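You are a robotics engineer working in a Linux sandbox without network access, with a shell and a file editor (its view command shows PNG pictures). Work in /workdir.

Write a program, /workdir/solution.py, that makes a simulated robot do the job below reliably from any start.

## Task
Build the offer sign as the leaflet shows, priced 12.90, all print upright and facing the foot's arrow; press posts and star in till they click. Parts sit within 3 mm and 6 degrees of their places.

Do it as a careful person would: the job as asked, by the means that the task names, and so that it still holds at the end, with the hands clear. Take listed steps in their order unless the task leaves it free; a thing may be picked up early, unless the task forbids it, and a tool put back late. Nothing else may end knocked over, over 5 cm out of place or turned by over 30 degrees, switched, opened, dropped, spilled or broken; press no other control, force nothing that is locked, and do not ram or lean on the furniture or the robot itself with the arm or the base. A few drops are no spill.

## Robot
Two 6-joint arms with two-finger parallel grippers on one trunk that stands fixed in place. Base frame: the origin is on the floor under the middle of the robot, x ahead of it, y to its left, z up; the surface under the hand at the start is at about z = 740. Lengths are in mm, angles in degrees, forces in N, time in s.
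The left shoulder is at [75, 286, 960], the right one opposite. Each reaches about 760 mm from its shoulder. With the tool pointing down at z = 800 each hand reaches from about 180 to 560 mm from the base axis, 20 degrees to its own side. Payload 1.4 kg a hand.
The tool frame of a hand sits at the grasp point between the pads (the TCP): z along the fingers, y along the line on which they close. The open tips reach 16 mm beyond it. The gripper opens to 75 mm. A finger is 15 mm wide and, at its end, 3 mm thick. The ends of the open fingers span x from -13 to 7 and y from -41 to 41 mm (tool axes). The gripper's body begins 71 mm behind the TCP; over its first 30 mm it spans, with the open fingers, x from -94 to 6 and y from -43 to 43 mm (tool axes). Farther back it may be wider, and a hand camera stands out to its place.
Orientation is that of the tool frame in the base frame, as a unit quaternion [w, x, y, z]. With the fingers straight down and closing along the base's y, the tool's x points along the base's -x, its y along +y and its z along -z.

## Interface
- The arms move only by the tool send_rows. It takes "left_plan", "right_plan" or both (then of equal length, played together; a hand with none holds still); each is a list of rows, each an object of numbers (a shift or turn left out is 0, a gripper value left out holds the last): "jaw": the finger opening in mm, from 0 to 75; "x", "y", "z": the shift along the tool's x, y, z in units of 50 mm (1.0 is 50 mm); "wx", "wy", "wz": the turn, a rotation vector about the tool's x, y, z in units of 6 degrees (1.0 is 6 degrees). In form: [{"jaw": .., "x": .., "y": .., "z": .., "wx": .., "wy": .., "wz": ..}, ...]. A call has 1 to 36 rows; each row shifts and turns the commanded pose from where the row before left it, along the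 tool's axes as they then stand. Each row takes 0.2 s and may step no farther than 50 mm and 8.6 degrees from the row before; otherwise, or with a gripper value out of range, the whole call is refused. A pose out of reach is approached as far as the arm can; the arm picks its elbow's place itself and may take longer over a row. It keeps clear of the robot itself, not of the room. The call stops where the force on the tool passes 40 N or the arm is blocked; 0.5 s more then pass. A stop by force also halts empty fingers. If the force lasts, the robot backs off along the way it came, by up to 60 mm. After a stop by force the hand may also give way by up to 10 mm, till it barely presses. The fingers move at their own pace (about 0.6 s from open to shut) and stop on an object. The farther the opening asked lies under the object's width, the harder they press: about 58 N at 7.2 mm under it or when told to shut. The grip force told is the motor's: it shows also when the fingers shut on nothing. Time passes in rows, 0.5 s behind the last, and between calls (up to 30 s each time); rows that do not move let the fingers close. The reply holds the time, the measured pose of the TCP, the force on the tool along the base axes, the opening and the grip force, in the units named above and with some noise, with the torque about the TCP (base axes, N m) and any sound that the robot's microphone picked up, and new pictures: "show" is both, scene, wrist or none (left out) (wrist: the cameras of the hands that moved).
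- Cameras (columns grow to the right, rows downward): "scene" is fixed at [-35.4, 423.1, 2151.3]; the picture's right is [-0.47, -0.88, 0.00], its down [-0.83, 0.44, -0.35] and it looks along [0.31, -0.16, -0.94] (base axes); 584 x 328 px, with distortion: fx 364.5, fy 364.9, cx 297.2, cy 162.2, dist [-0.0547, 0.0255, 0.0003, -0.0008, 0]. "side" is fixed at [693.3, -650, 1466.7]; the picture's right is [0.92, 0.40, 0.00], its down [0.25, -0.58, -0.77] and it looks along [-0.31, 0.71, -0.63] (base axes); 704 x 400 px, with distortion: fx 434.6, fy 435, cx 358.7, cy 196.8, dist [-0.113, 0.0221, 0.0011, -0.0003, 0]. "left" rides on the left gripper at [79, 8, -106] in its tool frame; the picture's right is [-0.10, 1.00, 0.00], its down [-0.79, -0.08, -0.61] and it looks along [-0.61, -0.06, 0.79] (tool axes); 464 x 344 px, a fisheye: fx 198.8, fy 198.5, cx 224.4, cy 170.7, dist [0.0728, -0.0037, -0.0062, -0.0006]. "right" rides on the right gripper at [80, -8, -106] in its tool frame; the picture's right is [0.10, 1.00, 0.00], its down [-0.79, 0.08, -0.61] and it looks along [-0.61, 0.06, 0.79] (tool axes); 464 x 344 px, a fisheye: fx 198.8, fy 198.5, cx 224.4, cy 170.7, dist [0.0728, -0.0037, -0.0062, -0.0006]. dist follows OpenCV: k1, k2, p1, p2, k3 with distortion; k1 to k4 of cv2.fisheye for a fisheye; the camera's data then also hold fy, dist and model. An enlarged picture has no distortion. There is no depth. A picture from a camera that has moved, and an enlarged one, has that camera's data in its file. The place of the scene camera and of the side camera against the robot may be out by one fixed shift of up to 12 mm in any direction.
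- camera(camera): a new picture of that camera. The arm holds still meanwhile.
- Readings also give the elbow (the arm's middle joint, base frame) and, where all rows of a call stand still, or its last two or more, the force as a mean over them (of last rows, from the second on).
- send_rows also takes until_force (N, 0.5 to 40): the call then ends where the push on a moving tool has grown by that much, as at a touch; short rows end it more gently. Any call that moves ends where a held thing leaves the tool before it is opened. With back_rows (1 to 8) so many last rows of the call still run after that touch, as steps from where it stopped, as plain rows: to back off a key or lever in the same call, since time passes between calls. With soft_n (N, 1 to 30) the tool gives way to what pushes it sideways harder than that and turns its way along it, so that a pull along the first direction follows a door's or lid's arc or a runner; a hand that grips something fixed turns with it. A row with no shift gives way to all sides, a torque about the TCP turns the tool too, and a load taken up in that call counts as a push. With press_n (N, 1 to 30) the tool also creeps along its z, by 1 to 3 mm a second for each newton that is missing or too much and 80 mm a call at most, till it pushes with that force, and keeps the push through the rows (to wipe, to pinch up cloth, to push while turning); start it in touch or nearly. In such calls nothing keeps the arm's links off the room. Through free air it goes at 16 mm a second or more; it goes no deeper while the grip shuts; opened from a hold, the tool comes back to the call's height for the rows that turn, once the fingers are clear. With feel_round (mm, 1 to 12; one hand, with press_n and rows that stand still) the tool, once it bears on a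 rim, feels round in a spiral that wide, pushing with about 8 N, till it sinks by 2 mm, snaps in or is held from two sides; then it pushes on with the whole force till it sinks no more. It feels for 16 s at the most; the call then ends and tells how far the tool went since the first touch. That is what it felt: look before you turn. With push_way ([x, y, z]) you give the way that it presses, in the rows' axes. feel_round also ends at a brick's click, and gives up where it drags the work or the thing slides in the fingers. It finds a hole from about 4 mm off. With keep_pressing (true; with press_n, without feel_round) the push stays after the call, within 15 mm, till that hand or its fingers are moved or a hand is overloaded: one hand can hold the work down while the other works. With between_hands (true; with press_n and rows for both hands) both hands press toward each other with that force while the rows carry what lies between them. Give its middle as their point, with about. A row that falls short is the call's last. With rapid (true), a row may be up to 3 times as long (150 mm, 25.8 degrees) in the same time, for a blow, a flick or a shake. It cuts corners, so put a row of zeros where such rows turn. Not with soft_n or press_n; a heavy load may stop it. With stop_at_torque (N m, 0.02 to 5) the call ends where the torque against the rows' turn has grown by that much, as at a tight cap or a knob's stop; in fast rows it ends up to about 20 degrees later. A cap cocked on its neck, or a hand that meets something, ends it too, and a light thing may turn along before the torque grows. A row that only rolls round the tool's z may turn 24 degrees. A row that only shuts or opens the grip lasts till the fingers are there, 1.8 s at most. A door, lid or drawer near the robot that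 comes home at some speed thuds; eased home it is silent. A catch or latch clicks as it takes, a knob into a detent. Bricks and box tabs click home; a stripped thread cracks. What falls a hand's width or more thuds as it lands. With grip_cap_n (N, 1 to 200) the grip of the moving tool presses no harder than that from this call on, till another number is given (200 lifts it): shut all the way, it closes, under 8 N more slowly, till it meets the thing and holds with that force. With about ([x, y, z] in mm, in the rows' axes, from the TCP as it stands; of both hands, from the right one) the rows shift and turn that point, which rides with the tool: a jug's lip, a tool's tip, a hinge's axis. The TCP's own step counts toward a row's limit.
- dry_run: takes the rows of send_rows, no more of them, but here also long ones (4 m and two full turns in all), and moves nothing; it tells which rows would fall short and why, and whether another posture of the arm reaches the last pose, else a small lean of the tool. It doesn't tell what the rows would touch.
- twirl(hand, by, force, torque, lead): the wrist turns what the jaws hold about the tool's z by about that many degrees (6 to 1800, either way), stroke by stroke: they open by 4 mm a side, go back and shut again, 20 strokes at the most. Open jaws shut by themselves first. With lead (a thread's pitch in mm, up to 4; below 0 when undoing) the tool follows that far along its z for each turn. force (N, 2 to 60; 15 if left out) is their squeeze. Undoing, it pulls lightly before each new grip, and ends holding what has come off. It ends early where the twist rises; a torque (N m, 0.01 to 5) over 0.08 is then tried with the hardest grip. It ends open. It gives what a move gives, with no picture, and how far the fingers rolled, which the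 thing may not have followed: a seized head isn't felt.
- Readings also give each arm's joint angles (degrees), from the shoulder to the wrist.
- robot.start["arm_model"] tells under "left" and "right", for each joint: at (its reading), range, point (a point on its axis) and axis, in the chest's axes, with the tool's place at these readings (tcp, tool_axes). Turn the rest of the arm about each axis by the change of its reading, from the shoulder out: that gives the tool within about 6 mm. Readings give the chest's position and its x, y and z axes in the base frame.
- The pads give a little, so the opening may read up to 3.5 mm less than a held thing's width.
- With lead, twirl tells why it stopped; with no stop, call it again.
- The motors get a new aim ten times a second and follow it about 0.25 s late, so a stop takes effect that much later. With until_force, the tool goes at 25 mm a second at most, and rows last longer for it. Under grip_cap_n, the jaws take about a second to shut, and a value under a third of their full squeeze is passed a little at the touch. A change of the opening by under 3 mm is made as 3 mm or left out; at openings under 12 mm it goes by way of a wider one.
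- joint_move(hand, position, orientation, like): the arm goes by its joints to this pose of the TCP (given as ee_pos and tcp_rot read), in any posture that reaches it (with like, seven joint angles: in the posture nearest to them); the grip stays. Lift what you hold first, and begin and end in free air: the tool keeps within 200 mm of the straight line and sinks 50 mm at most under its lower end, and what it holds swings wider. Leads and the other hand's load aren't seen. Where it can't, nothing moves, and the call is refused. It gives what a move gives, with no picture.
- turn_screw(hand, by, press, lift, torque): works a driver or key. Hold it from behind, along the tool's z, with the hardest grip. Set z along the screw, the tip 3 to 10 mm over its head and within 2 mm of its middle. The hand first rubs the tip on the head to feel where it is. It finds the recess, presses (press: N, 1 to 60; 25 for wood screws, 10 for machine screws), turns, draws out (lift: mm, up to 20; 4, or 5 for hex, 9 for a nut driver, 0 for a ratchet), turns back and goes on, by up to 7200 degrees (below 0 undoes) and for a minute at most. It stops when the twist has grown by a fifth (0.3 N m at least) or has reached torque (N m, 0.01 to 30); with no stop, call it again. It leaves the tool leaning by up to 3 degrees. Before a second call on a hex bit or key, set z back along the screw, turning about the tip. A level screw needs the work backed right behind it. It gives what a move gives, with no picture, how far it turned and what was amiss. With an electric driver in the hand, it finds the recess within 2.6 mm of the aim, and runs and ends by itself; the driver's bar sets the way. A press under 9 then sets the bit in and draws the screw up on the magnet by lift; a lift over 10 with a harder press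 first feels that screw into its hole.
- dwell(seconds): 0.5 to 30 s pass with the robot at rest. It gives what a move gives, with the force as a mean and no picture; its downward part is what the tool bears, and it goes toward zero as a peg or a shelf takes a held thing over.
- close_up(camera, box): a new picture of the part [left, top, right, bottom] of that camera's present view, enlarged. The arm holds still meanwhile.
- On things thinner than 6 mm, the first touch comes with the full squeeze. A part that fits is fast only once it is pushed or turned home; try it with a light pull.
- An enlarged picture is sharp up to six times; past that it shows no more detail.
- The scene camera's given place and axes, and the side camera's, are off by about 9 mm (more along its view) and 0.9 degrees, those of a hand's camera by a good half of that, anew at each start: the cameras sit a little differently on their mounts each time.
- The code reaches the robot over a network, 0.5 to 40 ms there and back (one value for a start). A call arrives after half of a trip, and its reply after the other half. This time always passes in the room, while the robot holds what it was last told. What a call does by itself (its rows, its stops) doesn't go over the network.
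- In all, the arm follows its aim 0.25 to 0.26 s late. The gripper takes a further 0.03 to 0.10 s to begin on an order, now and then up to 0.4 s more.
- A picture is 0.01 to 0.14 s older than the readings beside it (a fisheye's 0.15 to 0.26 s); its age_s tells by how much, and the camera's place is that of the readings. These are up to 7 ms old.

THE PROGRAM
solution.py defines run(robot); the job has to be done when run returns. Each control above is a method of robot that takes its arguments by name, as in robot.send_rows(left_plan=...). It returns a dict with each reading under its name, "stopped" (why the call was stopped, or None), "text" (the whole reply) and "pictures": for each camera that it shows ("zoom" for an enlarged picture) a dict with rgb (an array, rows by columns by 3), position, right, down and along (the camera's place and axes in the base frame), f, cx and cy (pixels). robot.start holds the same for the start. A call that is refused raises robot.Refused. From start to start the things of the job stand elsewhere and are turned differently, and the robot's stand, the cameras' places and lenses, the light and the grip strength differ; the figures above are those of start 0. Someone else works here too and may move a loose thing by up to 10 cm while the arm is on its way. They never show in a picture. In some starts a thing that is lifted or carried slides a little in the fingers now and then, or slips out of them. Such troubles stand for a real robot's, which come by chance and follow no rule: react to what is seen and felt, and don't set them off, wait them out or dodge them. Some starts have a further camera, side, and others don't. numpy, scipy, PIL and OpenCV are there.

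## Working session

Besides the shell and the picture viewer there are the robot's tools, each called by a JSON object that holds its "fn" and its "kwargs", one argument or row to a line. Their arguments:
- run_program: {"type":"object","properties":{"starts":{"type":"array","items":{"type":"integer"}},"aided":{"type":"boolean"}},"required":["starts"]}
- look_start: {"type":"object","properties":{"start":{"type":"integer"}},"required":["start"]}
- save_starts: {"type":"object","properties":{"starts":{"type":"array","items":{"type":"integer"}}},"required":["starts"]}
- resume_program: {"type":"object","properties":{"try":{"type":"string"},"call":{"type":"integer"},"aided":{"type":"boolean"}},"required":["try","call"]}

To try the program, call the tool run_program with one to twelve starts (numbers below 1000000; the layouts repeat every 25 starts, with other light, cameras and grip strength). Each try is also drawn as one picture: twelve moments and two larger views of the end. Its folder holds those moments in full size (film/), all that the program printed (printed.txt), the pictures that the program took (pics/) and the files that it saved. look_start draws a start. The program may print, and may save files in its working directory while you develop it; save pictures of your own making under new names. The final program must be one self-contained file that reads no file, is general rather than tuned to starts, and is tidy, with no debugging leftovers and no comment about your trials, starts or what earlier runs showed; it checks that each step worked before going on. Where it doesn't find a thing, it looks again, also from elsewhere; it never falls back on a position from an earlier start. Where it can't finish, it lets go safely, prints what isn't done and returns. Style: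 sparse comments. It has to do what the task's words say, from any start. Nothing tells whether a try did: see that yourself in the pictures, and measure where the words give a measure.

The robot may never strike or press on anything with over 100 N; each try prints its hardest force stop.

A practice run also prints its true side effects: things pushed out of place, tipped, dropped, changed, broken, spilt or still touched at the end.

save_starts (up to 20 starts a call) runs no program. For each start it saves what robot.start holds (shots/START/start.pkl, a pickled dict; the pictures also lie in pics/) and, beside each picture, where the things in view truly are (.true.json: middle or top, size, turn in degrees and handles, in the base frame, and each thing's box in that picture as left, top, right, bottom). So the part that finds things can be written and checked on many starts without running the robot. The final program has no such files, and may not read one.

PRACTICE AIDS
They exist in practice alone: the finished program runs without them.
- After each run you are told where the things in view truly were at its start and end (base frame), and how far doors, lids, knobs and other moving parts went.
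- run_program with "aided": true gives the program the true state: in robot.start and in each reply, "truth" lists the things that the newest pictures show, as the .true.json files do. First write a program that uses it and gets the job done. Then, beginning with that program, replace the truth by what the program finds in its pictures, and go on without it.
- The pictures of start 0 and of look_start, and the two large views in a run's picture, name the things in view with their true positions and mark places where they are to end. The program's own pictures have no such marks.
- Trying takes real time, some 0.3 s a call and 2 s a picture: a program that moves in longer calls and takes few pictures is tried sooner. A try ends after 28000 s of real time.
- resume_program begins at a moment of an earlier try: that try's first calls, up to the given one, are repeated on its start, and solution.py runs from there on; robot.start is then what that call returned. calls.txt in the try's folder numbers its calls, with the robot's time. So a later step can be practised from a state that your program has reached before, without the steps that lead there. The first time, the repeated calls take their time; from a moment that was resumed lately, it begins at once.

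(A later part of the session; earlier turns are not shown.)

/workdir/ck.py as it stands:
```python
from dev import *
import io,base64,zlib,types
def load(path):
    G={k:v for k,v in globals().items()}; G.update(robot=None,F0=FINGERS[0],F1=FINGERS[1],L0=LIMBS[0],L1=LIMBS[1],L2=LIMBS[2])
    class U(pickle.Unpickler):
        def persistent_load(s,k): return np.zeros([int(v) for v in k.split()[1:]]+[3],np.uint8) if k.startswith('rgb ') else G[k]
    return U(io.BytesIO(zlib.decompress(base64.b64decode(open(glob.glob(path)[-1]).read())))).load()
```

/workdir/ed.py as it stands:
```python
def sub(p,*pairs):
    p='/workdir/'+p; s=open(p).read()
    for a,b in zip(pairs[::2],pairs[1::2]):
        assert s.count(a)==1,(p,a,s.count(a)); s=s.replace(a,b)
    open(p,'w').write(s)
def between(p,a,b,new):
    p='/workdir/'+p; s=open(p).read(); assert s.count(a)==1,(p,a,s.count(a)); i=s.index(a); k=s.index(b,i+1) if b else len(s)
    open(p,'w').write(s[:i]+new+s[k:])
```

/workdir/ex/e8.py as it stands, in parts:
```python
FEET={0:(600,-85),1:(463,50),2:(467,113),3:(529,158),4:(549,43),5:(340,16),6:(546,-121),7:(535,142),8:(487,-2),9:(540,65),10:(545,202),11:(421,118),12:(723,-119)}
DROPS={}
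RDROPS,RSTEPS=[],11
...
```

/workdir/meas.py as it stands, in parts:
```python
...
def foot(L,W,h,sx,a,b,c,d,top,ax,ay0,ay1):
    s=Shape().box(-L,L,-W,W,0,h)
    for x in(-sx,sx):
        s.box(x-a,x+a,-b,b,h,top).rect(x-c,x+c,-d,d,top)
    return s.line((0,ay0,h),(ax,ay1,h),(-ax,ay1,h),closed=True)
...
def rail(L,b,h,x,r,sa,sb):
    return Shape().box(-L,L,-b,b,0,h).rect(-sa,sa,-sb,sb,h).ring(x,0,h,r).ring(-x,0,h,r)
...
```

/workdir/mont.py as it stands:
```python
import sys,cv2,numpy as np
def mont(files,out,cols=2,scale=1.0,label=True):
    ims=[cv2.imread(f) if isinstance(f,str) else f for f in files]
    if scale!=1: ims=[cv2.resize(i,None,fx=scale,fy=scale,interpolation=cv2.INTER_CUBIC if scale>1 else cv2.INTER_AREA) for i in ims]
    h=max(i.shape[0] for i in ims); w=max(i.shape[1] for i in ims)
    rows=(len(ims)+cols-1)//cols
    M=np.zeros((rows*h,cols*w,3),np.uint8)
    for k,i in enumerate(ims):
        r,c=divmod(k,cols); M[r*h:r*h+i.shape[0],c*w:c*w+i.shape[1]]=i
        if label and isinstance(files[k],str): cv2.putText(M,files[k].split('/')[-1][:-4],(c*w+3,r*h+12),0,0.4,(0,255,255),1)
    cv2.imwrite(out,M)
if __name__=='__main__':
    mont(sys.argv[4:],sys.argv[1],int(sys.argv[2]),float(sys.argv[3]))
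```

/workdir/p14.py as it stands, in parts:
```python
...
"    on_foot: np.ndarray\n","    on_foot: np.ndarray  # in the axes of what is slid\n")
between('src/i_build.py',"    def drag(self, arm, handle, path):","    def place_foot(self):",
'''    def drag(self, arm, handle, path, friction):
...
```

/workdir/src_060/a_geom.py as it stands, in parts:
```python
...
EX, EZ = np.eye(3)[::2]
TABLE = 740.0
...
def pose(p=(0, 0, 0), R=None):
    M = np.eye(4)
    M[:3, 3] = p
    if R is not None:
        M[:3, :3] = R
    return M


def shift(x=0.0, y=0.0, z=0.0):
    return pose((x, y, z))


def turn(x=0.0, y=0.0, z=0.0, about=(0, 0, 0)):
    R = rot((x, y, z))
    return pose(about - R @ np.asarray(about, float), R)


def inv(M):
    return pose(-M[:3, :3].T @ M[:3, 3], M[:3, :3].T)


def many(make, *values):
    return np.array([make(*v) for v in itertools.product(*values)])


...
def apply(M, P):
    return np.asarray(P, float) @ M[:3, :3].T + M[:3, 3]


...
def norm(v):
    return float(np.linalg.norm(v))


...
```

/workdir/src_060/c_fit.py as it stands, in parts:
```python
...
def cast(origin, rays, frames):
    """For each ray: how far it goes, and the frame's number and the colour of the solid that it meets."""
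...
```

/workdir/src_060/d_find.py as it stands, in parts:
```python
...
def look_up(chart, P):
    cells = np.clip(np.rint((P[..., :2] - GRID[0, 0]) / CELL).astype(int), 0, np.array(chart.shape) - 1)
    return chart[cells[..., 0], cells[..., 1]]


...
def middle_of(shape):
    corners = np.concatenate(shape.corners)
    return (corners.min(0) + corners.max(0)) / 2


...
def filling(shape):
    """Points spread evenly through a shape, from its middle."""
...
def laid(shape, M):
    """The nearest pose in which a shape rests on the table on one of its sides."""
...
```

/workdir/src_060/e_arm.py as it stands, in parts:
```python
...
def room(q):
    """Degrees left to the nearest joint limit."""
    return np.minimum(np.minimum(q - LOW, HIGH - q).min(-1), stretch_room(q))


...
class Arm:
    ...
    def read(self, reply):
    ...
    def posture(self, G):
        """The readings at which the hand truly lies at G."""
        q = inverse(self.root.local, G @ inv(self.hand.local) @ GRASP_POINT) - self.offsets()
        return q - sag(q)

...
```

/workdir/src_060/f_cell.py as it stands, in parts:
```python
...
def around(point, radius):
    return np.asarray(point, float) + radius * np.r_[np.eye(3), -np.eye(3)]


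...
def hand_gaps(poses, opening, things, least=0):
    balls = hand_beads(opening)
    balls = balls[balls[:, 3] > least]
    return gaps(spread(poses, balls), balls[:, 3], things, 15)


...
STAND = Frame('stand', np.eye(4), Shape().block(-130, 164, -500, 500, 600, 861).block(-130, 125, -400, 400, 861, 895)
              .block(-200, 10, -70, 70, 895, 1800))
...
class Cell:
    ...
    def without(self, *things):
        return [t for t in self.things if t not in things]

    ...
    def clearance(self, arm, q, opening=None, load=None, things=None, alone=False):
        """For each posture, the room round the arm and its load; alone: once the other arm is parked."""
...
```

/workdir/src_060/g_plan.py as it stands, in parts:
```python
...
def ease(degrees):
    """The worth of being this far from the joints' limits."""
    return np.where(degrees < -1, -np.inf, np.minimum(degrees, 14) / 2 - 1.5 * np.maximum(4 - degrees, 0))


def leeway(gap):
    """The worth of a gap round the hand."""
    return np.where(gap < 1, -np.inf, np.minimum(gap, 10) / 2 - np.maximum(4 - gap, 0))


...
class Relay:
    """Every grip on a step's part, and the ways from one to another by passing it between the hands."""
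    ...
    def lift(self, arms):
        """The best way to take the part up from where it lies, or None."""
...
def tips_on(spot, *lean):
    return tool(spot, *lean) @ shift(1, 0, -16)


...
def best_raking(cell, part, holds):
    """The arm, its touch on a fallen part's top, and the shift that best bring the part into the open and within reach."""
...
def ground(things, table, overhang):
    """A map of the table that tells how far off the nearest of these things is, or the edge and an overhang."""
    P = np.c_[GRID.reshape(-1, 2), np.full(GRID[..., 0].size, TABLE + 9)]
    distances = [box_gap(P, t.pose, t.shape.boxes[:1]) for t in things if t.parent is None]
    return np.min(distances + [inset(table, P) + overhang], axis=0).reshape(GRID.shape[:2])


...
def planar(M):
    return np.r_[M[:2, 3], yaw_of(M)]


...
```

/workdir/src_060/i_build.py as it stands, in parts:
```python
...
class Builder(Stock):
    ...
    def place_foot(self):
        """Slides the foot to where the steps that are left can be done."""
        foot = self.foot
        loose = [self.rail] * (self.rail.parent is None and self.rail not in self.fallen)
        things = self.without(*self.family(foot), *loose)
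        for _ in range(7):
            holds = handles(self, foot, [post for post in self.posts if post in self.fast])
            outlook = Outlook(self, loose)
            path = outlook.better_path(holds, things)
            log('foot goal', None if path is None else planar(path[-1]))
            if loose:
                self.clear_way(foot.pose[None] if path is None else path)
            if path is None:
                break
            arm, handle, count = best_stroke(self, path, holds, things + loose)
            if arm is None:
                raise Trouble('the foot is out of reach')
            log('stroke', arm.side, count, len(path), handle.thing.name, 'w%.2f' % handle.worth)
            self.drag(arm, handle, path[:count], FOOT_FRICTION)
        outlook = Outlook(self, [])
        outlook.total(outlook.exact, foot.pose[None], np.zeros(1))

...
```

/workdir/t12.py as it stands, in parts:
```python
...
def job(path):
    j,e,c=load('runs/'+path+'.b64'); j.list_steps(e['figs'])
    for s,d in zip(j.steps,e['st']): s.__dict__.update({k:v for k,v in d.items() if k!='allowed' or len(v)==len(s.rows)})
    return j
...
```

```bash
cd /workdir; cat t12.py; cat ed.py; cat mk.py; grep -n "def filling" -A12 src/*.py; grep -n "def around" -A4 src/*.py;  grep -n "def hand_gaps" -B22 -A12 src/*.py
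```

```text
from ck import *
from mock import show
def job(path):
    j,e,c=load('runs/'+path+'.b64'); j.list_steps(e['figs'])
    for s,d in zip(j.steps,e['st']): s.__dict__.update({k:v for k,v in d.items() if k!='allowed' or len(v)==len(s.rows)})
    return j
if __name__=='__main__':
  for p in sys.argv[1:]:
    j=job(p); print(p,planar(j.foot.pose),j.walls.local[:2,3],[a.offsets().round(1) for a in j.arms],[(a.root.local-a.base)[:3,3].round() for a in j.arms])
    O=Outlook(j,[])
    O.total(O.exact,j.foot.pose[None],np.zeros(1))
    for st in O.steps:
        off,things,_=O.offers(st)
        print('  ',show(j,st,st.best(j,j.foot.pose,*O.offers(st))),{a.side[0]:(int(np.isfinite(t).sum()),round(float(t.max()),1),round(float(st.merits(a,t,j.foot.pose[None]).max()),1),round(float(st.merits(a,0*np.nan_to_num(t,neginf=0)+12,j.foot.pose[None]).max()),1)) for a,(t,_) in off.items()})
def sub(p,*pairs):
    p='/workdir/'+p; s=open(p).read()
    for a,b in zip(pairs[::2],pairs[1::2]):
        assert s.count(a)==1,(p,a,s.count(a)); s=s.replace(a,b)
    open(p,'w').write(s)
def between(p,a,b,new):
    p='/workdir/'+p; s=open(p).read(); assert s.count(a)==1,(p,a,s.count(a)); i=s.index(a); k=s.index(b,i+1) if b else len(s)
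    open(p,'w').write(s[:i]+new+s[k:])
import sys,glob
parts=[open(f).read().rstrip('\n')+'\n' for f in sorted(glob.glob('/workdir/src/[a-z]_*.py'))]
for f in sys.argv[1:]:
    if f.endswith('.py'): parts.append(open('/workdir/'+f).read())
cks=[sorted(glob.glob('/workdir/runs/'+f.replace(':','/ck_*')+'.b64'))[-1] for f in sys.argv[1:] if not f.endswith('.py')]
if cks:
    print(cks)
    parts.append('CKS='+repr([open(c).read() for c in cks])+'''
def resumed(robot):
    both=[restore(robot,c) for c in CKS]
    k=int(np.argmin([sum(norm(a.reading[:3,3]-robot.start[a.side+'_ee_pos']) for a in j.arms)+0.1*abs(e.get('t',0)-robot.start.get('time_s',0)) for j,e in both]))
    j,e=restore(robot,CKS[k]); j.list_steps(e['figs'])
    for s,d in zip(j.steps,e['st']): s.__dict__.update({k:v for k,v in d.items() if k!='allowed' or len(v)==len(s.rows)})
    return j,e
''')
open('/workdir/solution.py','w').write('\n\n'.join(parts))
compile(open('/workdir/solution.py').read(),'s','exec')
src/d_find.py:148:def filling(shape):
src/d_find.py-149-    """Points spread evenly through a shape, from its middle."""
src/d_find.py-150-    corners = np.concatenate(shape.corners)
src/d_find.py-151-    P = np.random.default_rng(0).uniform(corners.min(0), corners.max(0), (6000, 3))
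src/d_find.py-152-    P = P[np.any([(P @ planes[:, :3].T + planes[:, 3]).max(1) < -0.6 for planes in shape.planes], axis=0)] - middle_of(shape)
src/d_find.py-153-    chosen, distance = [], np.linalg.norm(P, axis=1)
src/d_find.py-154-    for _ in range(70):
src/d_find.py-155-        chosen.append(P[distance.argmax()])
src/d_find.py-156-        distance = np.minimum(distance, np.linalg.norm(P - chosen[-1], axis=1))
src/d_find.py-157-    return np.array(chosen)
src/d_find.py-158-
src/d_find.py-159-
src/d_find.py-160-def laid(shape, M):
src/f_cell.py:34:def around(point, radius):
src/f_cell.py-35-    return np.asarray(point, float) + radius * np.r_[np.eye(3), -np.eye(3)]
src/f_cell.py-36-
src/f_cell.py-37-
src/f_cell.py-38-def outline(*frames):
src/f_cell.py-42-def box_gap(P, M, boxes):
src/f_cell.py-43-    local = apply(inv(M), P).astype(np.float32)
src/f_cell.py-44-    gaps = []
src/f_cell.py-45-    for middle, half in boxes:
src/f_cell.py-46-        x, y, z = (np.abs(local - middle.astype(np.float32)) - half.astype(np.float32)).T
src/f_cell.py-47-        outside = np.sqrt(np.maximum(x, 0) ** 2 + np.maximum(y, 0) ** 2 + np.maximum(z, 0) ** 2)
src/f_cell.py-48-        gaps.append(outside + np.minimum(np.maximum(np.maximum(x, y), z), 0))
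src/f_cell.py-49-    return np.min(gaps, axis=0)
src/f_cell.py-50-
src/f_cell.py-51-
src/f_cell.py-52-def gaps(P, r, things, reach=60, floor=TABLE):
src/f_cell.py-53-    """For each set of balls, the room between them and the table and things; the larger balls get a wider berth."""
src/f_cell.py-54-    points = P.reshape(-1, 3).astype(np.float32)
src/f_cell.py-55-    gap = points[:, 2] - floor
src/f_cell.py-56-    for thing in things:
src/f_cell.py-57-        corners = outline(thing)
src/f_cell.py-58-        near = np.flatnonzero(np.all((points > corners.min(0) - reach - 50) & (points < corners.max(0) + reach + 50), axis=1))
src/f_cell.py-59-        if len(near):
src/f_cell.py-60-            gap[near] = np.minimum(gap[near], box_gap(points[near], thing.pose, thing.shape.boxes))
src/f_cell.py-61-    return np.minimum((gap.reshape(P.shape[:-1]) - np.where(r > 12.5, r * 1.2, r)).min(-1), reach)
src/f_cell.py-62-
src/f_cell.py-63-
src/f_cell.py:64:def hand_gaps(poses, opening, things, least=0):
src/f_cell.py-65-    balls = hand_beads(opening)
src/f_cell.py-66-    balls = balls[balls[:, 3] > least]
src/f_cell.py-67-    return gaps(spread(poses, balls), balls[:, 3], things, 15)
src/f_cell.py-68-
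src/f_cell.py-69-
src/f_cell.py-70-def apart(P, r, Q, s):
src/f_cell.py-71-    """For each set of balls, the least gap to any of the other sets."""
src/f_cell.py-72-    mine, theirs = [(radii > 7) | (np.arange(len(radii)) % 6 == 0) for radii in (r, s)]
src/f_cell.py-73-    between = cdist(P[:, mine].reshape(-1, 3), Q[:, theirs].reshape(-1, 3)) - np.tile(s[theirs], len(Q))
src/f_cell.py-74-    return (between.min(1).reshape(len(P), -1) - r[mine]).min(1) - 12
src/f_cell.py-75-
src/f_cell.py-76-
```

```bash
cd /workdir; cat ck.py; cat > t26.py <<'EOF'
from t12 import *
import t12, time
j=job('061_start266/ck_0491_hull02')
for k,s in enumerate(j.steps): s.done=k<6
step=j.steps[6]; part=step.part
print(part in j.things, part.parent, (inv(j.foot.pose)@part.pose).round(2), apply(inv(j.foot.pose)@part.pose, middle_of(part.shape)))
t=time.time(); r=Relay(j,step); print(r.lift(j.arms), time.time()-t)
try: print(best_raking(j,part,r.holds))
except Trouble as e: print(e)
print(time.time()-t)
EOF
python3 t26.py
```

```text
from dev import *
import io,base64,zlib,types
def load(path):
    G={k:v for k,v in globals().items()}; G.update(robot=None,F0=FINGERS[0],F1=FINGERS[1],L0=LIMBS[0],L1=LIMBS[1],L2=LIMBS[2])
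    class U(pickle.Unpickler):
        def persistent_load(s,k): return np.zeros([int(v) for v in k.split()[1:]]+[3],np.uint8) if k.startswith('rgb ') else G[k]
    return U(io.BytesIO(zlib.decompress(base64.b64decode(open(glob.glob(path)[-1]).read())))).load()
True None [[ 1.    0.02 -0.02 10.11]
 [-0.02  1.    0.02  9.26]
 [ 0.02 -0.01  1.   11.55]
 [ 0.    0.    0.    1.  ]] [ 9.47  9.74 43.54]
None 0.3546769618988037
no hand can get at the tile
3.161550998687744
```

```bash
cd /workdir; cat dev.py | head -20; cat > t26.py <<'EOF'
from t12 import *
import t12, time, inspect
j=job('061_start266/ck_0491_hull02')
for k,s in enumerate(j.steps): s.done=k<6
step=j.steps[6]; part=step.part
r=Relay(j,step)
def raking(cell, part, holds, jitter):
    things, body, count = cell.without(part), apply(part.pose, filling(part.shape) + middle_of(part.shape)), 16000
    moves = many(lambda length, yaw: length * turn(z=yaw)[:3, 0], (30, 55, 85, 120, 160), range(0, 360, 15))
    gap = look_up(ground(things + [STAND], cell.table, -10), body + many(lambda t: t * moves[:, None], np.linspace(0, 1, 9)))
    gap = np.minimum(gap, 45).min(-1) + np.minimum(gap, 0).mean(-1)
    takes = np.array([G for G in laid(part.shape, part.pose) @ holds if G[2, 2] < -0.8])
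    takes = many(lambda move: shift(*move) @ takes, moves)
    reach = np.min([np.linalg.norm((body.mean(0) + moves - arm.base[:3, 3])[:, :2], axis=1) for arm in cell.arms], axis=0)
    gain = gap[-1] + 3 * np.max([np.minimum(room(arm.posture(takes)), 10).max(1) for arm in cell.arms], axis=0)
    gain -= 0.2 * np.maximum(reach - 480, 0) + 0.05 * np.linalg.norm(moves, axis=1)
    gain[np.any(gap < np.minimum(gap[0], 6) - 3, axis=0)] = -np.inf
    print('finite moves',np.isfinite(gain).sum(), moves[np.argsort(-gain)[:6]].round(), np.sort(gain)[-6:])
    above = body.mean(0) + 5000 * EZ
    rays = (body[:, None] + around((0, 0, 0), 3) - above).reshape(-1, 3) / 5000
    tops = above[2] - np.minimum(cast(above, rays, [part])[0], 1e4).reshape(len(body), -1) * -rays[::6, 2:]
    spots = np.c_[body[:, :2], tops.max(1)][(tops.min(1) > TABLE) & (np.ptp(tops, axis=1) < 7) | (body[:,2] > body[:, 2].max()-3)]
    print(len(spots),spots[:5])
    spots, k = cell.rng.choice(spots, count), cell.rng.choice(np.argsort(-gain)[:40], count)
    off=cell.rng.uniform(-jitter,jitter,(count,3))*[1,1,0]
    spots=spots+off
    leans = cell.rng.uniform((0, -45, -45), (360, 48, 45), (count, 3))
    G = np.array([tips_on(spot, *lean) for spot, lean in zip(spots, leans)])
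    path, options = np.repeat(G[:, None], 7, axis=1), []
    path[..., :3, 3] += np.array([0, 0, 0.25, 0.5, 0.75, 1, 1])[:, None] * moves[k, None] + np.outer([40, 3, 3, 3, 3, 3, 40], EZ)
    worth = gain[k] / 3 - np.abs(leans[:, 1:]).sum(1) / 15 - np.linalg.norm(spots - body.mean(0), axis=1) / 10
    hg=np.min([hand_gaps(path[:, n], 0, things, 7) for n in (0, 1, 3, 5)], axis=0)
    worth[hg < 1] = -np.inf
    print('hand ok',np.isfinite(worth).sum())
    for arm in cell.arms:
        q = arm.posture(path)
        merit = worth + ease(room(q).min(1))
        print(arm.side,np.isfinite(merit).sum())
        for n in np.argsort(-merit)[:200]:
            c=cell.clearance(arm, q[n], 0, things=things, alone=True).min()
            options += [(merit[n] + leeway(c), arm.side, c, leans[n].round(), off[n].round(1), moves[k[n]].round())]
    for o in sorted(options,key=lambda o:-o[0])[:4]: print(o)
    print('best gap',max(o[2] for o in options if np.isfinite(o[0])) if any(np.isfinite(o[0]) for o in options) else None)
for y in (13.4,):
    part.local=j.foot.pose@shift(10,y,12)
    print(r.lift(j.arms))
    for jit in (0,3): raking(j,part,r.holds,jit)
EOF
python3 t26.py
```

```text
import pickle,json,glob,sys,time,os
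for f in sorted(glob.glob('/workdir/src/[a-z]_*.py')): exec(compile(open(f).read(),f,'exec'))
from mont import mont
np.set_printoptions(precision=2,suppress=True,linewidth=170)
def campose(p):
    R=np.array([p['right'],p['down'],p['along']],float).T; u,_,v=np.linalg.svd(R); return pose(p['position'],u@v)
def overlay(view,targets,scene,scale=2,gap=5):
    e=Edges(view,targets,scene,[],gap)
    im=cv2.resize(view.rgb[:,:,::-1],None,fx=scale,fy=scale,interpolation=cv2.INTER_CUBIC)
    for u in e.uv: cv2.circle(im,tuple(np.rint(((u+.5)*scale-.5)*8).astype(int).tolist()),6,(255,0,255),-1,cv2.LINE_AA,3)
    return im
def truth(s):
    th={}
    for f in glob.glob(f'/workdir/shots/{s}/pics/*.true.json'):
        for t in json.load(open(f))['things']: th.setdefault(t['name'],{})[tuple(t['centre'])]=t
    return {k:list(v.values()) for k,v in th.items()}
from scipy.spatial.transform import Rotation as Rot
def rpose(r,h):
    q=r[h+'_tcp_rot']; return pose(r[h+'_ee_pos'],Rot.from_quat([q[1],q[2],q[3],q[0]]).as_matrix())
def true_scene(s):
None
finite moves 101 [[ 74.  42.   0.]
 [ 85.   0.   0.]
 [ 82.  22.   0.]
 [104.  60.   0.]
 [ 60. 104.   0.]
 [ 85.  85.   0.]] [69.   69.   69.   70.75 70.75 70.75]
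6 [[  386.62    76.82 -4153.84]
 [  396.04    41.41 -4155.49]
 [  390.33    64.67 -4153.49]
 [  392.5     52.77 -4155.1 ]
 [  388.31    58.28 -4153.52]]
hand ok 0
left 0
right 0
(np.float64(-inf), 'left', np.float64(-459.19280395507815), array([335., -38.,  36.]), array([0., 0., 0.]), array([ -41., -155.,    0.]))
(np.float64(-inf), 'left', np.float64(-501.6400573730469), array([214., -30.,  14.]), array([0., 0., 0.]), array([82., 22.,  0.]))
(np.float64(-inf), 'left', np.float64(-498.84669189453126), array([322., -20.,  29.]), array([0., 0., 0.]), array([85.,  0.,  0.]))
(np.float64(-inf), 'left', np.float64(-496.1942565917969), array([188.,  -7.,  40.]), array([0., 0., 0.]), array([116.,  31.,   0.]))
best gap None
finite moves 101 [[ 74.  42.   0.]
 [ 85.   0.   0.]
 [ 82.  22.   0.]
 [104.  60.   0.]
 [ 60. 104.   0.]
 [ 85.  85.   0.]] [69.   69.   69.   70.75 70.75 70.75]
6 [[  386.62    76.82 -4153.84]
 [  396.04    41.41 -4155.49]
 [  390.33    64.67 -4153.49]
 [  392.5     52.77 -4155.1 ]
 [  388.31    58.28 -4153.52]]
hand ok 0
left 0
right 0
(np.float64(-inf), 'left', np.float64(-509.58118896484376), array([357.,  21., -39.]), array([-2.8,  0.2, -0. ]), array([74., 42.,  0.]))
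(np.float64(-inf), 'left', np.float64(-507.6756103515625), array([313.,  34.,  42.]), array([-1.6,  1.9,  0. ]), array([ -41., -155.,    0.]))
(np.float64(-inf), 'left', np.float64(-531.7373779296875), array([241., -11.,  16.]), array([ 2.4,  1. , -0. ]), array([ 74., -43.,   0.]))
(np.float64(-inf), 'left', np.float64(-480.11744384765626), array([106.,  44.,  36.]), array([ 1.3, -2.8,  0. ]), array([116.,  31.,   0.]))
best gap None
```

```bash
cd /workdir; grep -n "^def cast" -A32 src/*.py
```

```text
src/c_fit.py:69:def cast(origin, rays, frames):
src/c_fit.py-70-    """For each ray: how far it goes, and the frame's number and the colour of the solid that it meets."""
src/c_fit.py-71-    depth, owner, colour = np.full(len(rays), np.inf), np.full(len(rays), -1), np.zeros(len(rays), int)
src/c_fit.py-72-    for i, frame in enumerate(frames):
src/c_fit.py-73-        M = inv(frame.pose)
src/c_fit.py-74-        o, d = apply(M, origin), rays @ M[:3, :3].T
src/c_fit.py-75-        for planes, corners, name in zip(frame.shape.planes, frame.shape.corners, frame.shape.colours):
src/c_fit.py-76-            middle = corners.mean(0)
src/c_fit.py-77-            off = middle - o
src/c_fit.py-78-            radius2 = ((corners - middle) ** 2).sum(1).max()
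src/c_fit.py-79-            near = np.flatnonzero(off @ off - np.maximum(d @ off, 0) ** 2 < radius2)
src/c_fit.py-80-            if not len(near):
src/c_fit.py-81-                continue
src/c_fit.py-82-            slope = planes[:, :3] @ d[near].T
src/c_fit.py-83-            t = -(planes[:, :3] @ o + planes[:, 3])[:, None] / np.where(np.abs(slope) < 1e-9, 1e-9, slope)
src/c_fit.py-84-            enter, leave = np.where(slope < 0, t, -np.inf).max(0), np.where(slope >= 0, t, np.inf).min(0)
src/c_fit.py-85-            hit = (enter < leave - 0.05) & (enter > 0) & (enter < depth[near])
src/c_fit.py-86-            depth[near[hit]], owner[near[hit]], colour[near[hit]] = enter[hit], i, COLOURS.index(name)
src/c_fit.py-87-    return depth, owner, colour
src/c_fit.py-88-
src/c_fit.py-89-
src/c_fit.py-90-class Edges:
src/c_fit.py-91-    """Points on the visible edges of some frames in one view, with the picture's profile across each."""
src/c_fit.py-92-
src/c_fit.py-93-    def __init__(self, view, targets, scene, free, gap):
src/c_fit.py-94-        self.view = view
src/c_fit.py-95-        eye = view.camera.pose[:3, 3]
src/c_fit.py-96-        P, D, who, axis, edge = [], [], [], [], []
src/c_fit.py-97-        for i, frame in enumerate(targets):
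src/c_fit.py-98-            ends = apply(frame.pose, frame.shape.edges)
src/c_fit.py-99-            uv, z = view.project(ends)
src/c_fit.py-100-            length = np.linalg.norm(ends[:, 1] - ends[:, 0], axis=1)
src/c_fit.py-101-            pixels = np.where(z.min(1) > 20, np.linalg.norm(uv[:, 1] - uv[:, 0], axis=1), length * view.f / 80)
```

```bash
cd /workdir; grep -n "cast(" src/*.py; python3 - <<'EOF'
s=open('t26.py').read()
s=s.replace("rays = (body[:, None] + around((0, 0, 0), 3) - above).reshape(-1, 3) / 5000","rays = (body[:, None] + around((0, 0, 0), 3) - above).reshape(-1, 3); rays/=np.linalg.norm(rays,axis=1)[:,None]")
open('t26.py','w').write(s)
EOF
python3 t26.py
```

```text
src/c_fit.py:69:def cast(origin, rays, frames):
src/c_fit.py:120:        depth, owner, colour = [a.reshape(3, -1) for a in cast(eye, rays, scene)]
src/d_find.py:25:            free = np.isinf(cast(view.camera.pose[:3, 3], view.rays(uv.reshape(-1, 2)), hands)[0])
src/d_find.py:106:        seen = (rays @ face[:3, 1] > min(1.3 / cell, 0.3)) & view.inside(view.project(middles)[0]) & (cast(eye, rays, scene)[0] > length - 2)
src/d_find.py:189:        depth, owner, expected = cast(eye, rays, scene)
src/f_cell.py:250:            depth = cast(eye, (points - eye) / length[:, None], self.things + [other.hand, *other.fingers])[0]
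src/g_plan.py:110:    return np.mean(cast(eye, d / length[:, None], things)[0] < length - 12)
src/g_plan.py:339:    tops = above[2] - np.minimum(cast(above, rays, [part])[0], 1e4).reshape(len(body), -1) * -rays[::6, 2:]
None
finite moves 101 [[ 74.  42.   0.]
 [ 85.   0.   0.]
 [ 82.  22.   0.]
 [104.  60.   0.]
 [ 60. 104.   0.]
 [ 85.  85.   0.]] [69.   69.   69.   70.75 70.75 70.75]
6 [[386.62  76.82 816.01]
 [396.04  41.41 816.01]
 [390.33  64.67 816.  ]
 [392.5   52.77 816.01]
 [388.31  58.28 816.  ]]
hand ok 3213
left 560
right 22
(np.float64(23.570718143147495), 'left', np.float64(1.9815532684326174), array([282.,  25.,  -8.]), array([0., 0., 0.]), array([85., 85.,  0.]))
(np.float64(22.56647914878414), 'left', np.float64(1.495156478881836), array([289.,  22., -17.]), array([0., 0., 0.]), array([85.,  0.,  0.]))
(np.float64(22.319338190912145), 'left', np.float64(1.9530040740966796), array([272.,  30., -14.]), array([0., 0., 0.]), array([85., 85.,  0.]))
(np.float64(21.967243455945273), 'left', np.float64(2.3739063262939455), array([287.,  24., -16.]), array([0., 0., 0.]), array([ 82., -22.,   0.]))
best gap 2.7067548751831056
finite moves 101 [[ 74.  42.   0.]
 [ 85.   0.   0.]
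 [ 82.  22.   0.]
 [104.  60.   0.]
 [ 60. 104.   0.]
 [ 85.  85.   0.]] [69.   69.   69.   70.75 70.75 70.75]
6 [[386.62  76.82 816.01]
 [396.04  41.41 816.01]
 [390.33  64.67 816.  ]
 [392.5   52.77 816.01]
 [388.31  58.28 816.  ]]
hand ok 3260
left 523
right 27
(np.float64(26.291162290082887), 'left', np.float64(5.32409782409668), array([278.,  36., -14.]), array([ 2.6,  2. , -0. ]), array([85.,  0.,  0.]))
(np.float64(26.222054194409573), 'left', np.float64(5.069739532470703), array([291.,  21., -17.]), array([2.7, 1.7, 0. ]), array([104.,  60.,   0.]))
(np.float64(25.90488397342046), 'left', np.float64(4.082004737854004), array([294.,  26., -20.]), array([1.9, 1.5, 0. ]), array([74., 42.,  0.]))
(np.float64(24.442214412485853), 'left', np.float64(1.8098337173461914), array([ 69., -21.,   3.]), array([ 2. ,  0.8, -0. ]), array([74., 42.,  0.]))
best gap 5.32409782409668
```

```bash
cd /workdir; python3 - <<'EOF'
from ed import *
between('src/g_plan.py',"    rays = (body[:, None] + around((0, 0, 0), 3) - above)","    leans = cell.rng.uniform((0, -45, -45)",
'''    rays = (body[:, None] + around((0, 0, 0), 3) - above).reshape(-1, 3)
    rays /= np.linalg.norm(rays, axis=1)[:, None]
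    tops = above[2] - np.minimum(cast(above, rays, [part])[0], 1e4).reshape(len(body), -1) * -rays[::6, 2:]
    level, top = (tops.min(1) > TABLE) & (np.ptp(tops, axis=1) < 7), tops.max(1)
    n, k = cell.rng.choice(np.flatnonzero(level | (top > top.max() - 3)), count), cell.rng.choice(np.argsort(-gain)[:40], count)
    spots, hold = np.c_[body[n, :2], top[n]], 10 * level[n] - (top[n] - top[n].min()) / 4
''')
sub('src/g_plan.py',"    worth = gain[k] / 3 - np.abs(leans","    worth = gain[k] / 3 + hold - np.abs(leans")
sub('src/i_build.py',"loose = [self.rail] * (self.rail.parent is None and self.rail not in self.fallen)",
"loose = [self.rail] * (self.rail.parent is None and self.rail in self.things and self.rail.pose[2, 2] > 0.99)")
EOF
sed -n 325,362p src/g_plan.py
python3 mk.py src/dbg.py ex/e8.py 061_start266:hull01
```

```text
def best_raking(cell, part, holds):
    """The arm, its touch on a fallen part's top, and the shift that best bring the part into the open and within reach."""
    things, body, count = cell.without(part), apply(part.pose, filling(part.shape) + middle_of(part.shape)), 16000
    moves = many(lambda length, yaw: length * turn(z=yaw)[:3, 0], (30, 55, 85, 120, 160), range(0, 360, 15))
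    gap = look_up(ground(things + [STAND], cell.table, -10), body + many(lambda t: t * moves[:, None], np.linspace(0, 1, 9)))
    gap = np.minimum(gap, 45).min(-1) + np.minimum(gap, 0).mean(-1)
    takes = np.array([G for G in laid(part.shape, part.pose) @ holds if G[2, 2] < -0.8])
    takes = many(lambda move: shift(*move) @ takes, moves)
    reach = np.min([np.linalg.norm((body.mean(0) + moves - arm.base[:3, 3])[:, :2], axis=1) for arm in cell.arms], axis=0)
    gain = gap[-1] + 3 * np.max([np.minimum(room(arm.posture(takes)), 10).max(1) for arm in cell.arms], axis=0)
    gain -= 0.2 * np.maximum(reach - 480, 0) + 0.05 * np.linalg.norm(moves, axis=1)
    gain[np.any(gap < np.minimum(gap[0], 6) - 3, axis=0)] = -np.inf
    above = body.mean(0) + 5000 * EZ
    rays = (body[:, None] + around((0, 0, 0), 3) - above).reshape(-1, 3)
    rays /= np.linalg.norm(rays, axis=1)[:, None]
    tops = above[2] - np.minimum(cast(above, rays, [part])[0], 1e4).reshape(len(body), -1) * -rays[::6, 2:]
    level, top = (tops.min(1) > TABLE) & (np.ptp(tops, axis=1) < 7), tops.max(1)
    n, k = cell.rng.choice(np.flatnonzero(level | (top > top.max() - 3)), count), cell.rng.choice(np.argsort(-gain)[:40], count)
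    spots, hold = np.c_[body[n, :2], top[n]], 10 * level[n] - (top[n] - top[n].min()) / 4
    leans = cell.rng.uniform((0, -45, -45), (360, 48, 45), (count, 3))
    G = np.array([tips_on(spot, *lean) for spot, lean in zip(spots, leans)])
    path, options = np.repeat(G[:, None], 7, axis=1), []
    path[..., :3, 3] += np.array([0, 0, 0.25, 0.5, 0.75, 1, 1])[:, None] * moves[k, None] + np.outer([40, 3, 3, 3, 3, 3, 40], EZ)
    worth = gain[k] / 3 + hold - np.abs(leans[:, 1:]).sum(1) / 15 - np.linalg.norm(spots - body.mean(0), axis=1) / 10
    worth[np.min([hand_gaps(path[:, n], 0, things, 7) for n in (0, 1, 3, 5)], axis=0) < 1] = -np.inf
    for arm in cell.arms:
        q = arm.posture(path)
        merit = worth + ease(room(q).min(1))
        options += [(merit[n] + leeway(cell.clearance(arm, q[n], 0, things=things, alone=True).min()), arm, n)
                    for n in np.argsort(-merit)[:60]]
    merit, arm, n = max(options, key=lambda option: option[0])
    if not np.isfinite(merit):
        raise Trouble(f'no hand can get at the {part.name}')
    log('== rake', arm.side, merit, moves[k[n]], leans[n], gain[k[n]], spots[n] - body.mean(0))
    return arm, inv(part.pose) @ G[n], moves[k[n]]


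# ---------------------------------------------------------------- sliding the foot to where both arms can work on it
['/workdir/runs/061_start266/ck_0475_hull01.b64']
```

```bash
cd /workdir; python3 - <<'EOF'
from ed import *
sub('src/g_plan.py',"    n, k = cell.rng.choice(np.flatnonzero(level","    j, k = cell.rng.choice(np.flatnonzero(level","np.c_[body[n, :2], top[n]], 10 * level[n] - (top[n] - top[n].min()) / 4","np.c_[body[j, :2], top[j]], 10 * level[j] - (top[j] - top[j].min()) / 4")
EOF
python3 mk.py src/dbg.py ex/e8.py 061_start266:hull01
```

```text
['/workdir/runs/061_start266/ck_0475_hull01.b64']
```

{"fn": "resume_program", "kwargs": {
  "try": "runs/061_start266",
  "call": 475,
  "aided": true
}}

```text
start 266: the program ran to its end; ended at 1658 s after 368 calls; force stops 0; side effects: none; picture: runs/062_start266/film.png
truly, at the start (base frame, mm): sign foot middle [551.0, 130.0, 757.0], turned 0.0 degrees; name slat middle [606.0, 352.0, 769.0], turned -90.0 degrees; header slat middle [661.0, 351.0, 769.0], turned -90.0 degrees; price cassette middle [472.0, 335.0, 778.0], turned -75.0 degrees; figure nine tile middle [390.0, -143.0, 780.0], turned -90.0 degrees; figure one tile middle [390.0, -283.0, 780.0], turned -90.0 degrees; figure zero tile middle [454.0, -143.0, 780.0], turned -90.0 degrees; figure two tile middle [454.0, -213.0, 780.0], turned -90.0 degrees; top rail middle [358.0, 99.0, 749.0], turned 108.0 degrees; sign post middle [582.0, -397.0, 846.0], turned -127.0 degrees; sign post middle [630.0, -333.0, 846.0], turned -127.0 degrees; sale star middle [551.0, 352.0, 788.0], turned -90.0 degrees; figure five tile middle [390.0, -213.0, 780.0], turned -90.0 degrees; tile block middle [422.0, -213.0, 751.0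], turned -90.0 degrees; figure seven tile middle [454.0, -283.0, 780.0], turned -90.0 degrees; slat block middle [606.0, 352.0, 750.0], turned -90.0 degrees
truly, at the end (base frame, mm): sign foot middle [371.0, 70.0, 757.0], turned -76.0 degrees; name slat middle [371.0, 70.0, 795.0], turned -76.0 degrees; header slat middle [661.0, 351.0, 769.0], turned -90.0 degrees; price cassette middle [371.0, 69.0, 854.0], turned -76.0 degrees; figure nine tile middle [390.0, -143.0, 780.0], turned -90.0 degrees; figure one tile middle [354.0, 133.0, 856.0], turned -76.0 degrees; figure zero tile middle [387.0, 5.0, 856.0], turned -76.0 degrees; figure two tile middle [382.0, 62.0, 784.0], turned -75.0 degrees; top rail middle [474.0, 526.0, 749.0], turned -159.0 degrees; sign post middle [397.0, -33.0, 851.0], turned -77.0 degrees; sign post middle [345.0, 172.0, 851.0], turned -77.0 degrees; sale star middle [551.0, 352.0, 788.0], turned -90.0 degrees
[839 1649s] GAVE UP no hand can get at the tile
```

```bash
cd /workdir; grep -v "fit#.*\(tour\|stock\)" runs/062_start266/log.txt | cut -c1-220
```

```text
[506 946s] hunt tile 0.03 place -0.68
[521 983s]   which way [24.6 24.5 24.6 24.4] [0. 0. 0. 0.]
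[521 983s]   fit#12 found d2.5 tile 65/48
[521 983s] found 0.39 0.65 [384.6  58.  785.4] up [ -0.2  -0.  -10. ] true [[382.0, 62.0, 784.0]]
[521 983s] TROUBLE no hand can get at the tile 
[559 1054s] hunt tile 0.03 place -0.69
[574 1100s]   which way [27.5 27.2 27.  26.9] [0. 0. 0. 0.]
[574 1100s]   fit#29 found d2.1 tile 66/66
[574 1100s] found 0.17 0.66 [385.1  58.3 784.6] up [  0.   0. -10.] true [[382.0, 62.0, 784.0]]
[574 1100s] TROUBLE no hand can get at the tile 
[612 1172s] hunt tile 0.06 place -0.68
[628 1213s]   which way [31.6 31.7 31.6 31.6] [0. 0. 0. 0.]
[628 1213s]   fit#46 found d4.0 tile 78/67
[628 1213s] found 0.12 0.78 [384.7  58.7 784.4] up [ 0.1 -0.  10. ] true [[382.0, 62.0, 784.0]]
[628 1213s] TROUBLE no hand can get at the tile 
[666 1285s] hunt tile 0.13 place -0.70
[681 1322s]   which way [30.5 30.9 30.9 30.5] [0. 0. 0. 0.]
[681 1322s]   fit#63 found d3.1 tile 65/62
[681 1322s] found 0.22 0.65 [384.8  59.4 785.3] up [-0.2  0.1 10. ] true [[382.0, 62.0, 784.0]]
[681 1322s] TROUBLE no hand can get at the tile 
[719 1393s] hunt tile 0.15 place -0.69
[734 1436s]   which way [31.5 34.3 34.4 34.3] [0. 0. 0. 0.]
[734 1436s]   fit#80 found d1.8 tile 78/66
[734 1436s] found 0.21 0.78 [384.8  59.2 784.8] up [ 0.1 -0.  10. ] true [[382.0, 62.0, 784.0]]
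[734 1436s] TROUBLE no hand can get at the tile 
[772 1507s] hunt tile 0.16 place -0.69
[787 1548s]   which way [30.3 30.4 30.4 68.3] [ 0.  27.6  0.  97.9]
[787 1548s]   fit#97 found d2.5 tile 66/62
[787 1548s] found 0.23 0.66 [385.   59.9 784.7] up [  0.2   0.1 -10. ] true [[382.0, 62.0, 784.0]]
[787 1548s] TROUBLE no hand can get at the tile 
[825 1618s] hunt tile 0.18 place -0.68
[839 1649s]   which way [11.7 11.8 11.7 11.8] [0. 0. 0. 0.]
[839 1649s]   fit#114 found d2.7 tile 54/21
[839 1649s] found 0.17 0.54 [384.5  63.2 784.4] up [  0.2   0.1 -10. ] true [[382.0, 62.0, 784.0]]
[839 1649s] TROUBLE no hand can get at the tile 
[839 1649s] GAVE UP no hand can get at the tile
```

```bash
cd /workdir; ls runs/062_start266/ck*; cat > t27.py <<'EOF'
from t12 import *
import glob
f=sorted(glob.glob('runs/062_start266/ck_*hull02.b64'))[0]
j=job(f[5:-4])
for k,s in enumerate(j.steps): s.done=k<6
step=j.steps[6]; part=step.part
r=Relay(j,step)
log=print
print(planar(j.foot.pose), apply(inv(j.foot.pose),[384.6,58,785.4]), apply(inv(j.cassette.pose),[384.6,58,785.4]))
for y in (11.5,12,12.5,13.4,15):
    part.local=j.foot.pose@shift(10,y,12)
    try: best_raking(j,part,r.holds)
    except Trouble as e: print(y,e)
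EOF
python3 t27.py
```

```text
runs/062_start266/ck_0506_hull01.b64
runs/062_start266/ck_0521_hull02.b64
runs/062_start266/ck_0521_step6.b64
runs/062_start266/ck_0559_hull03.b64
runs/062_start266/ck_0574_hull04.b64
runs/062_start266/ck_0612_hull05.b64
runs/062_start266/ck_0628_hull06.b64
runs/062_start266/ck_0666_hull07.b64
runs/062_start266/ck_0681_hull08.b64
runs/062_start266/ck_0719_hull09.b64
runs/062_start266/ck_0734_hull10.b64
runs/062_start266/ck_0772_hull11.b64
runs/062_start266/ck_0787_hull12.b64
runs/062_start266/ck_0825_hull13.b64
runs/062_start266/ck_0839_hull14.b64
[373.62  67.24 -76.3 ] [11.58  8.48 45.4 ] [ 11.58   7.61 -30.97]
11.5 no hand can get at the tile
12 no hand can get at the tile
12.5 no hand can get at the tile
== rake left 23.01608943043745 [82.1 22.   0. ] [271.66  29.99 -10.48] 70.75 [ 0.26  6.15 31.78]
== rake left 24.042890554425373 [73.61 42.5   0.  ] [55.97 -9.75 -2.29] 70.75 [ 0.31  6.84 31.78]
```

```bash
cd /workdir; python3 - <<'EOF'
from ed import *
sub('src/g_plan.py',"np.flatnonzero(level | (top > top.max() - 3))","np.flatnonzero(top > TABLE)","10 * level[j] - (top[j] - top[j].min()) / 4","12 * level[j] - (top[j] - top[j].min()) / 4")
EOF
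for d in runs/050_start*; do echo "== $d: $(cat $d/printed.txt | cut -c1-110 | tr '\n' '|')"; grep -c "== rake" $d/log.txt; done; grep -h "DROPS=" runs/050_start100/solution.py | head -2
```

```text
== runs/050_start100: [290 644s] DROP name slat [ 451.6  189.8 1022.1]|[863 1580s] DROP star [411.6 230.5 900.1]|The sign is built.|
0
== runs/050_start101: [197 438s] DROP post [498.5 114.1 904. ]|The sign is built.|
0
== runs/050_start102: [323 674s] DROP price cassette [377.4 315.4 919.8]|[489 961s] DROP tile [421.4  -0.7 903.4]|The sign is built.|
2
== runs/050_start103: [171 398s] DROP post [614.    4.4 973.7]|[742 1401s] DROP header slat [574.1 324.5 859.4]|The sign is built.|
1
== runs/050_start104: [567 1036s] DROP top rail [404.3  94.9 963.9]|Had to stop: the top rail has fallen and is not to be found|Not done: top rail, star|
0
== runs/050_start105: [333 670s] DROP tile [ 311.9 -273.9  888.9]|[606 1093s] DROP tile [ 336.8 -101.1  893.7]|The sign is built.|
0
== runs/050_start106: [126 296s] DROP post [ 545.1 -129.2  917.6]|[687 1252s] DROP header slat [581.1 174.5 846.1]|The sign is built.|
0
== runs/050_start107: [194 406s] DROP post [380.5  72.7 977.3]|[341 698s] DROP name slat [371.1 105.3 975.6]|The sign is built.|
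0
== runs/050_start108: [315 590s] DROP price cassette [437.1 193.3 938.1]|[658 1173s] DROP top rail [371.2 260.4 940.1]|The sign is built.|
0
== runs/050_start109: [435 813s] DROP tile [437.5 -20.4 932.9]|[778 1432s] DROP star [ 434.8  121.7 1015.6]|The sign is built.|
1
== runs/050_start110: [238 480s] DROP name slat [ 386.   143.3 1016.8]|[913 1699s] DROP top rail [524.7 -38.  939.7]|The sign is built.|
4
== runs/050_start112: [201 473s] DROP post [ 584.8 -160.9  900.6]|[821 1503s] DROP tile [351.    0.5 932.7]|The sign is built.|
1
DROPS={0:[2,10],1:[0,9],2:[3,5],3:[1,8],4:[10,9],5:[4,7],6:[0,8],7:[1,2],8:[3,9],9:[6,10],10:[2,9],12:[1,5]}
```

```bash
cd /workdir; sed -e "s/^DROPS={}/DROPS={}/" -e "s/    s=min(FEET,key=.*/    DBG['drops']=[int(k) for k in np.random.default_rng(int(abs(self.foot.pose[:2,3]).sum()*1000)).choice(11,2,replace=False)] if 'CKS' not in globals() else []/" ex/e8.py > ex/e9.py; grep -n "DBG\['drops'\]=" ex/e9.py | cut -c1-200; python3 mk.py src/dbg.py ex/e9.py
```

```text
22:    DBG['drops']=[int(k) for k in np.random.default_rng(int(abs(self.foot.pose[:2,3]).sum()*1000)).choice(11,2,replace=False)] if 'CKS' not in globals() else []
31:    j,e=resumed(robot); DBG['drops']=list(RDROPS); DBG['t']=e['t']; j.figures=e['figs']
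```

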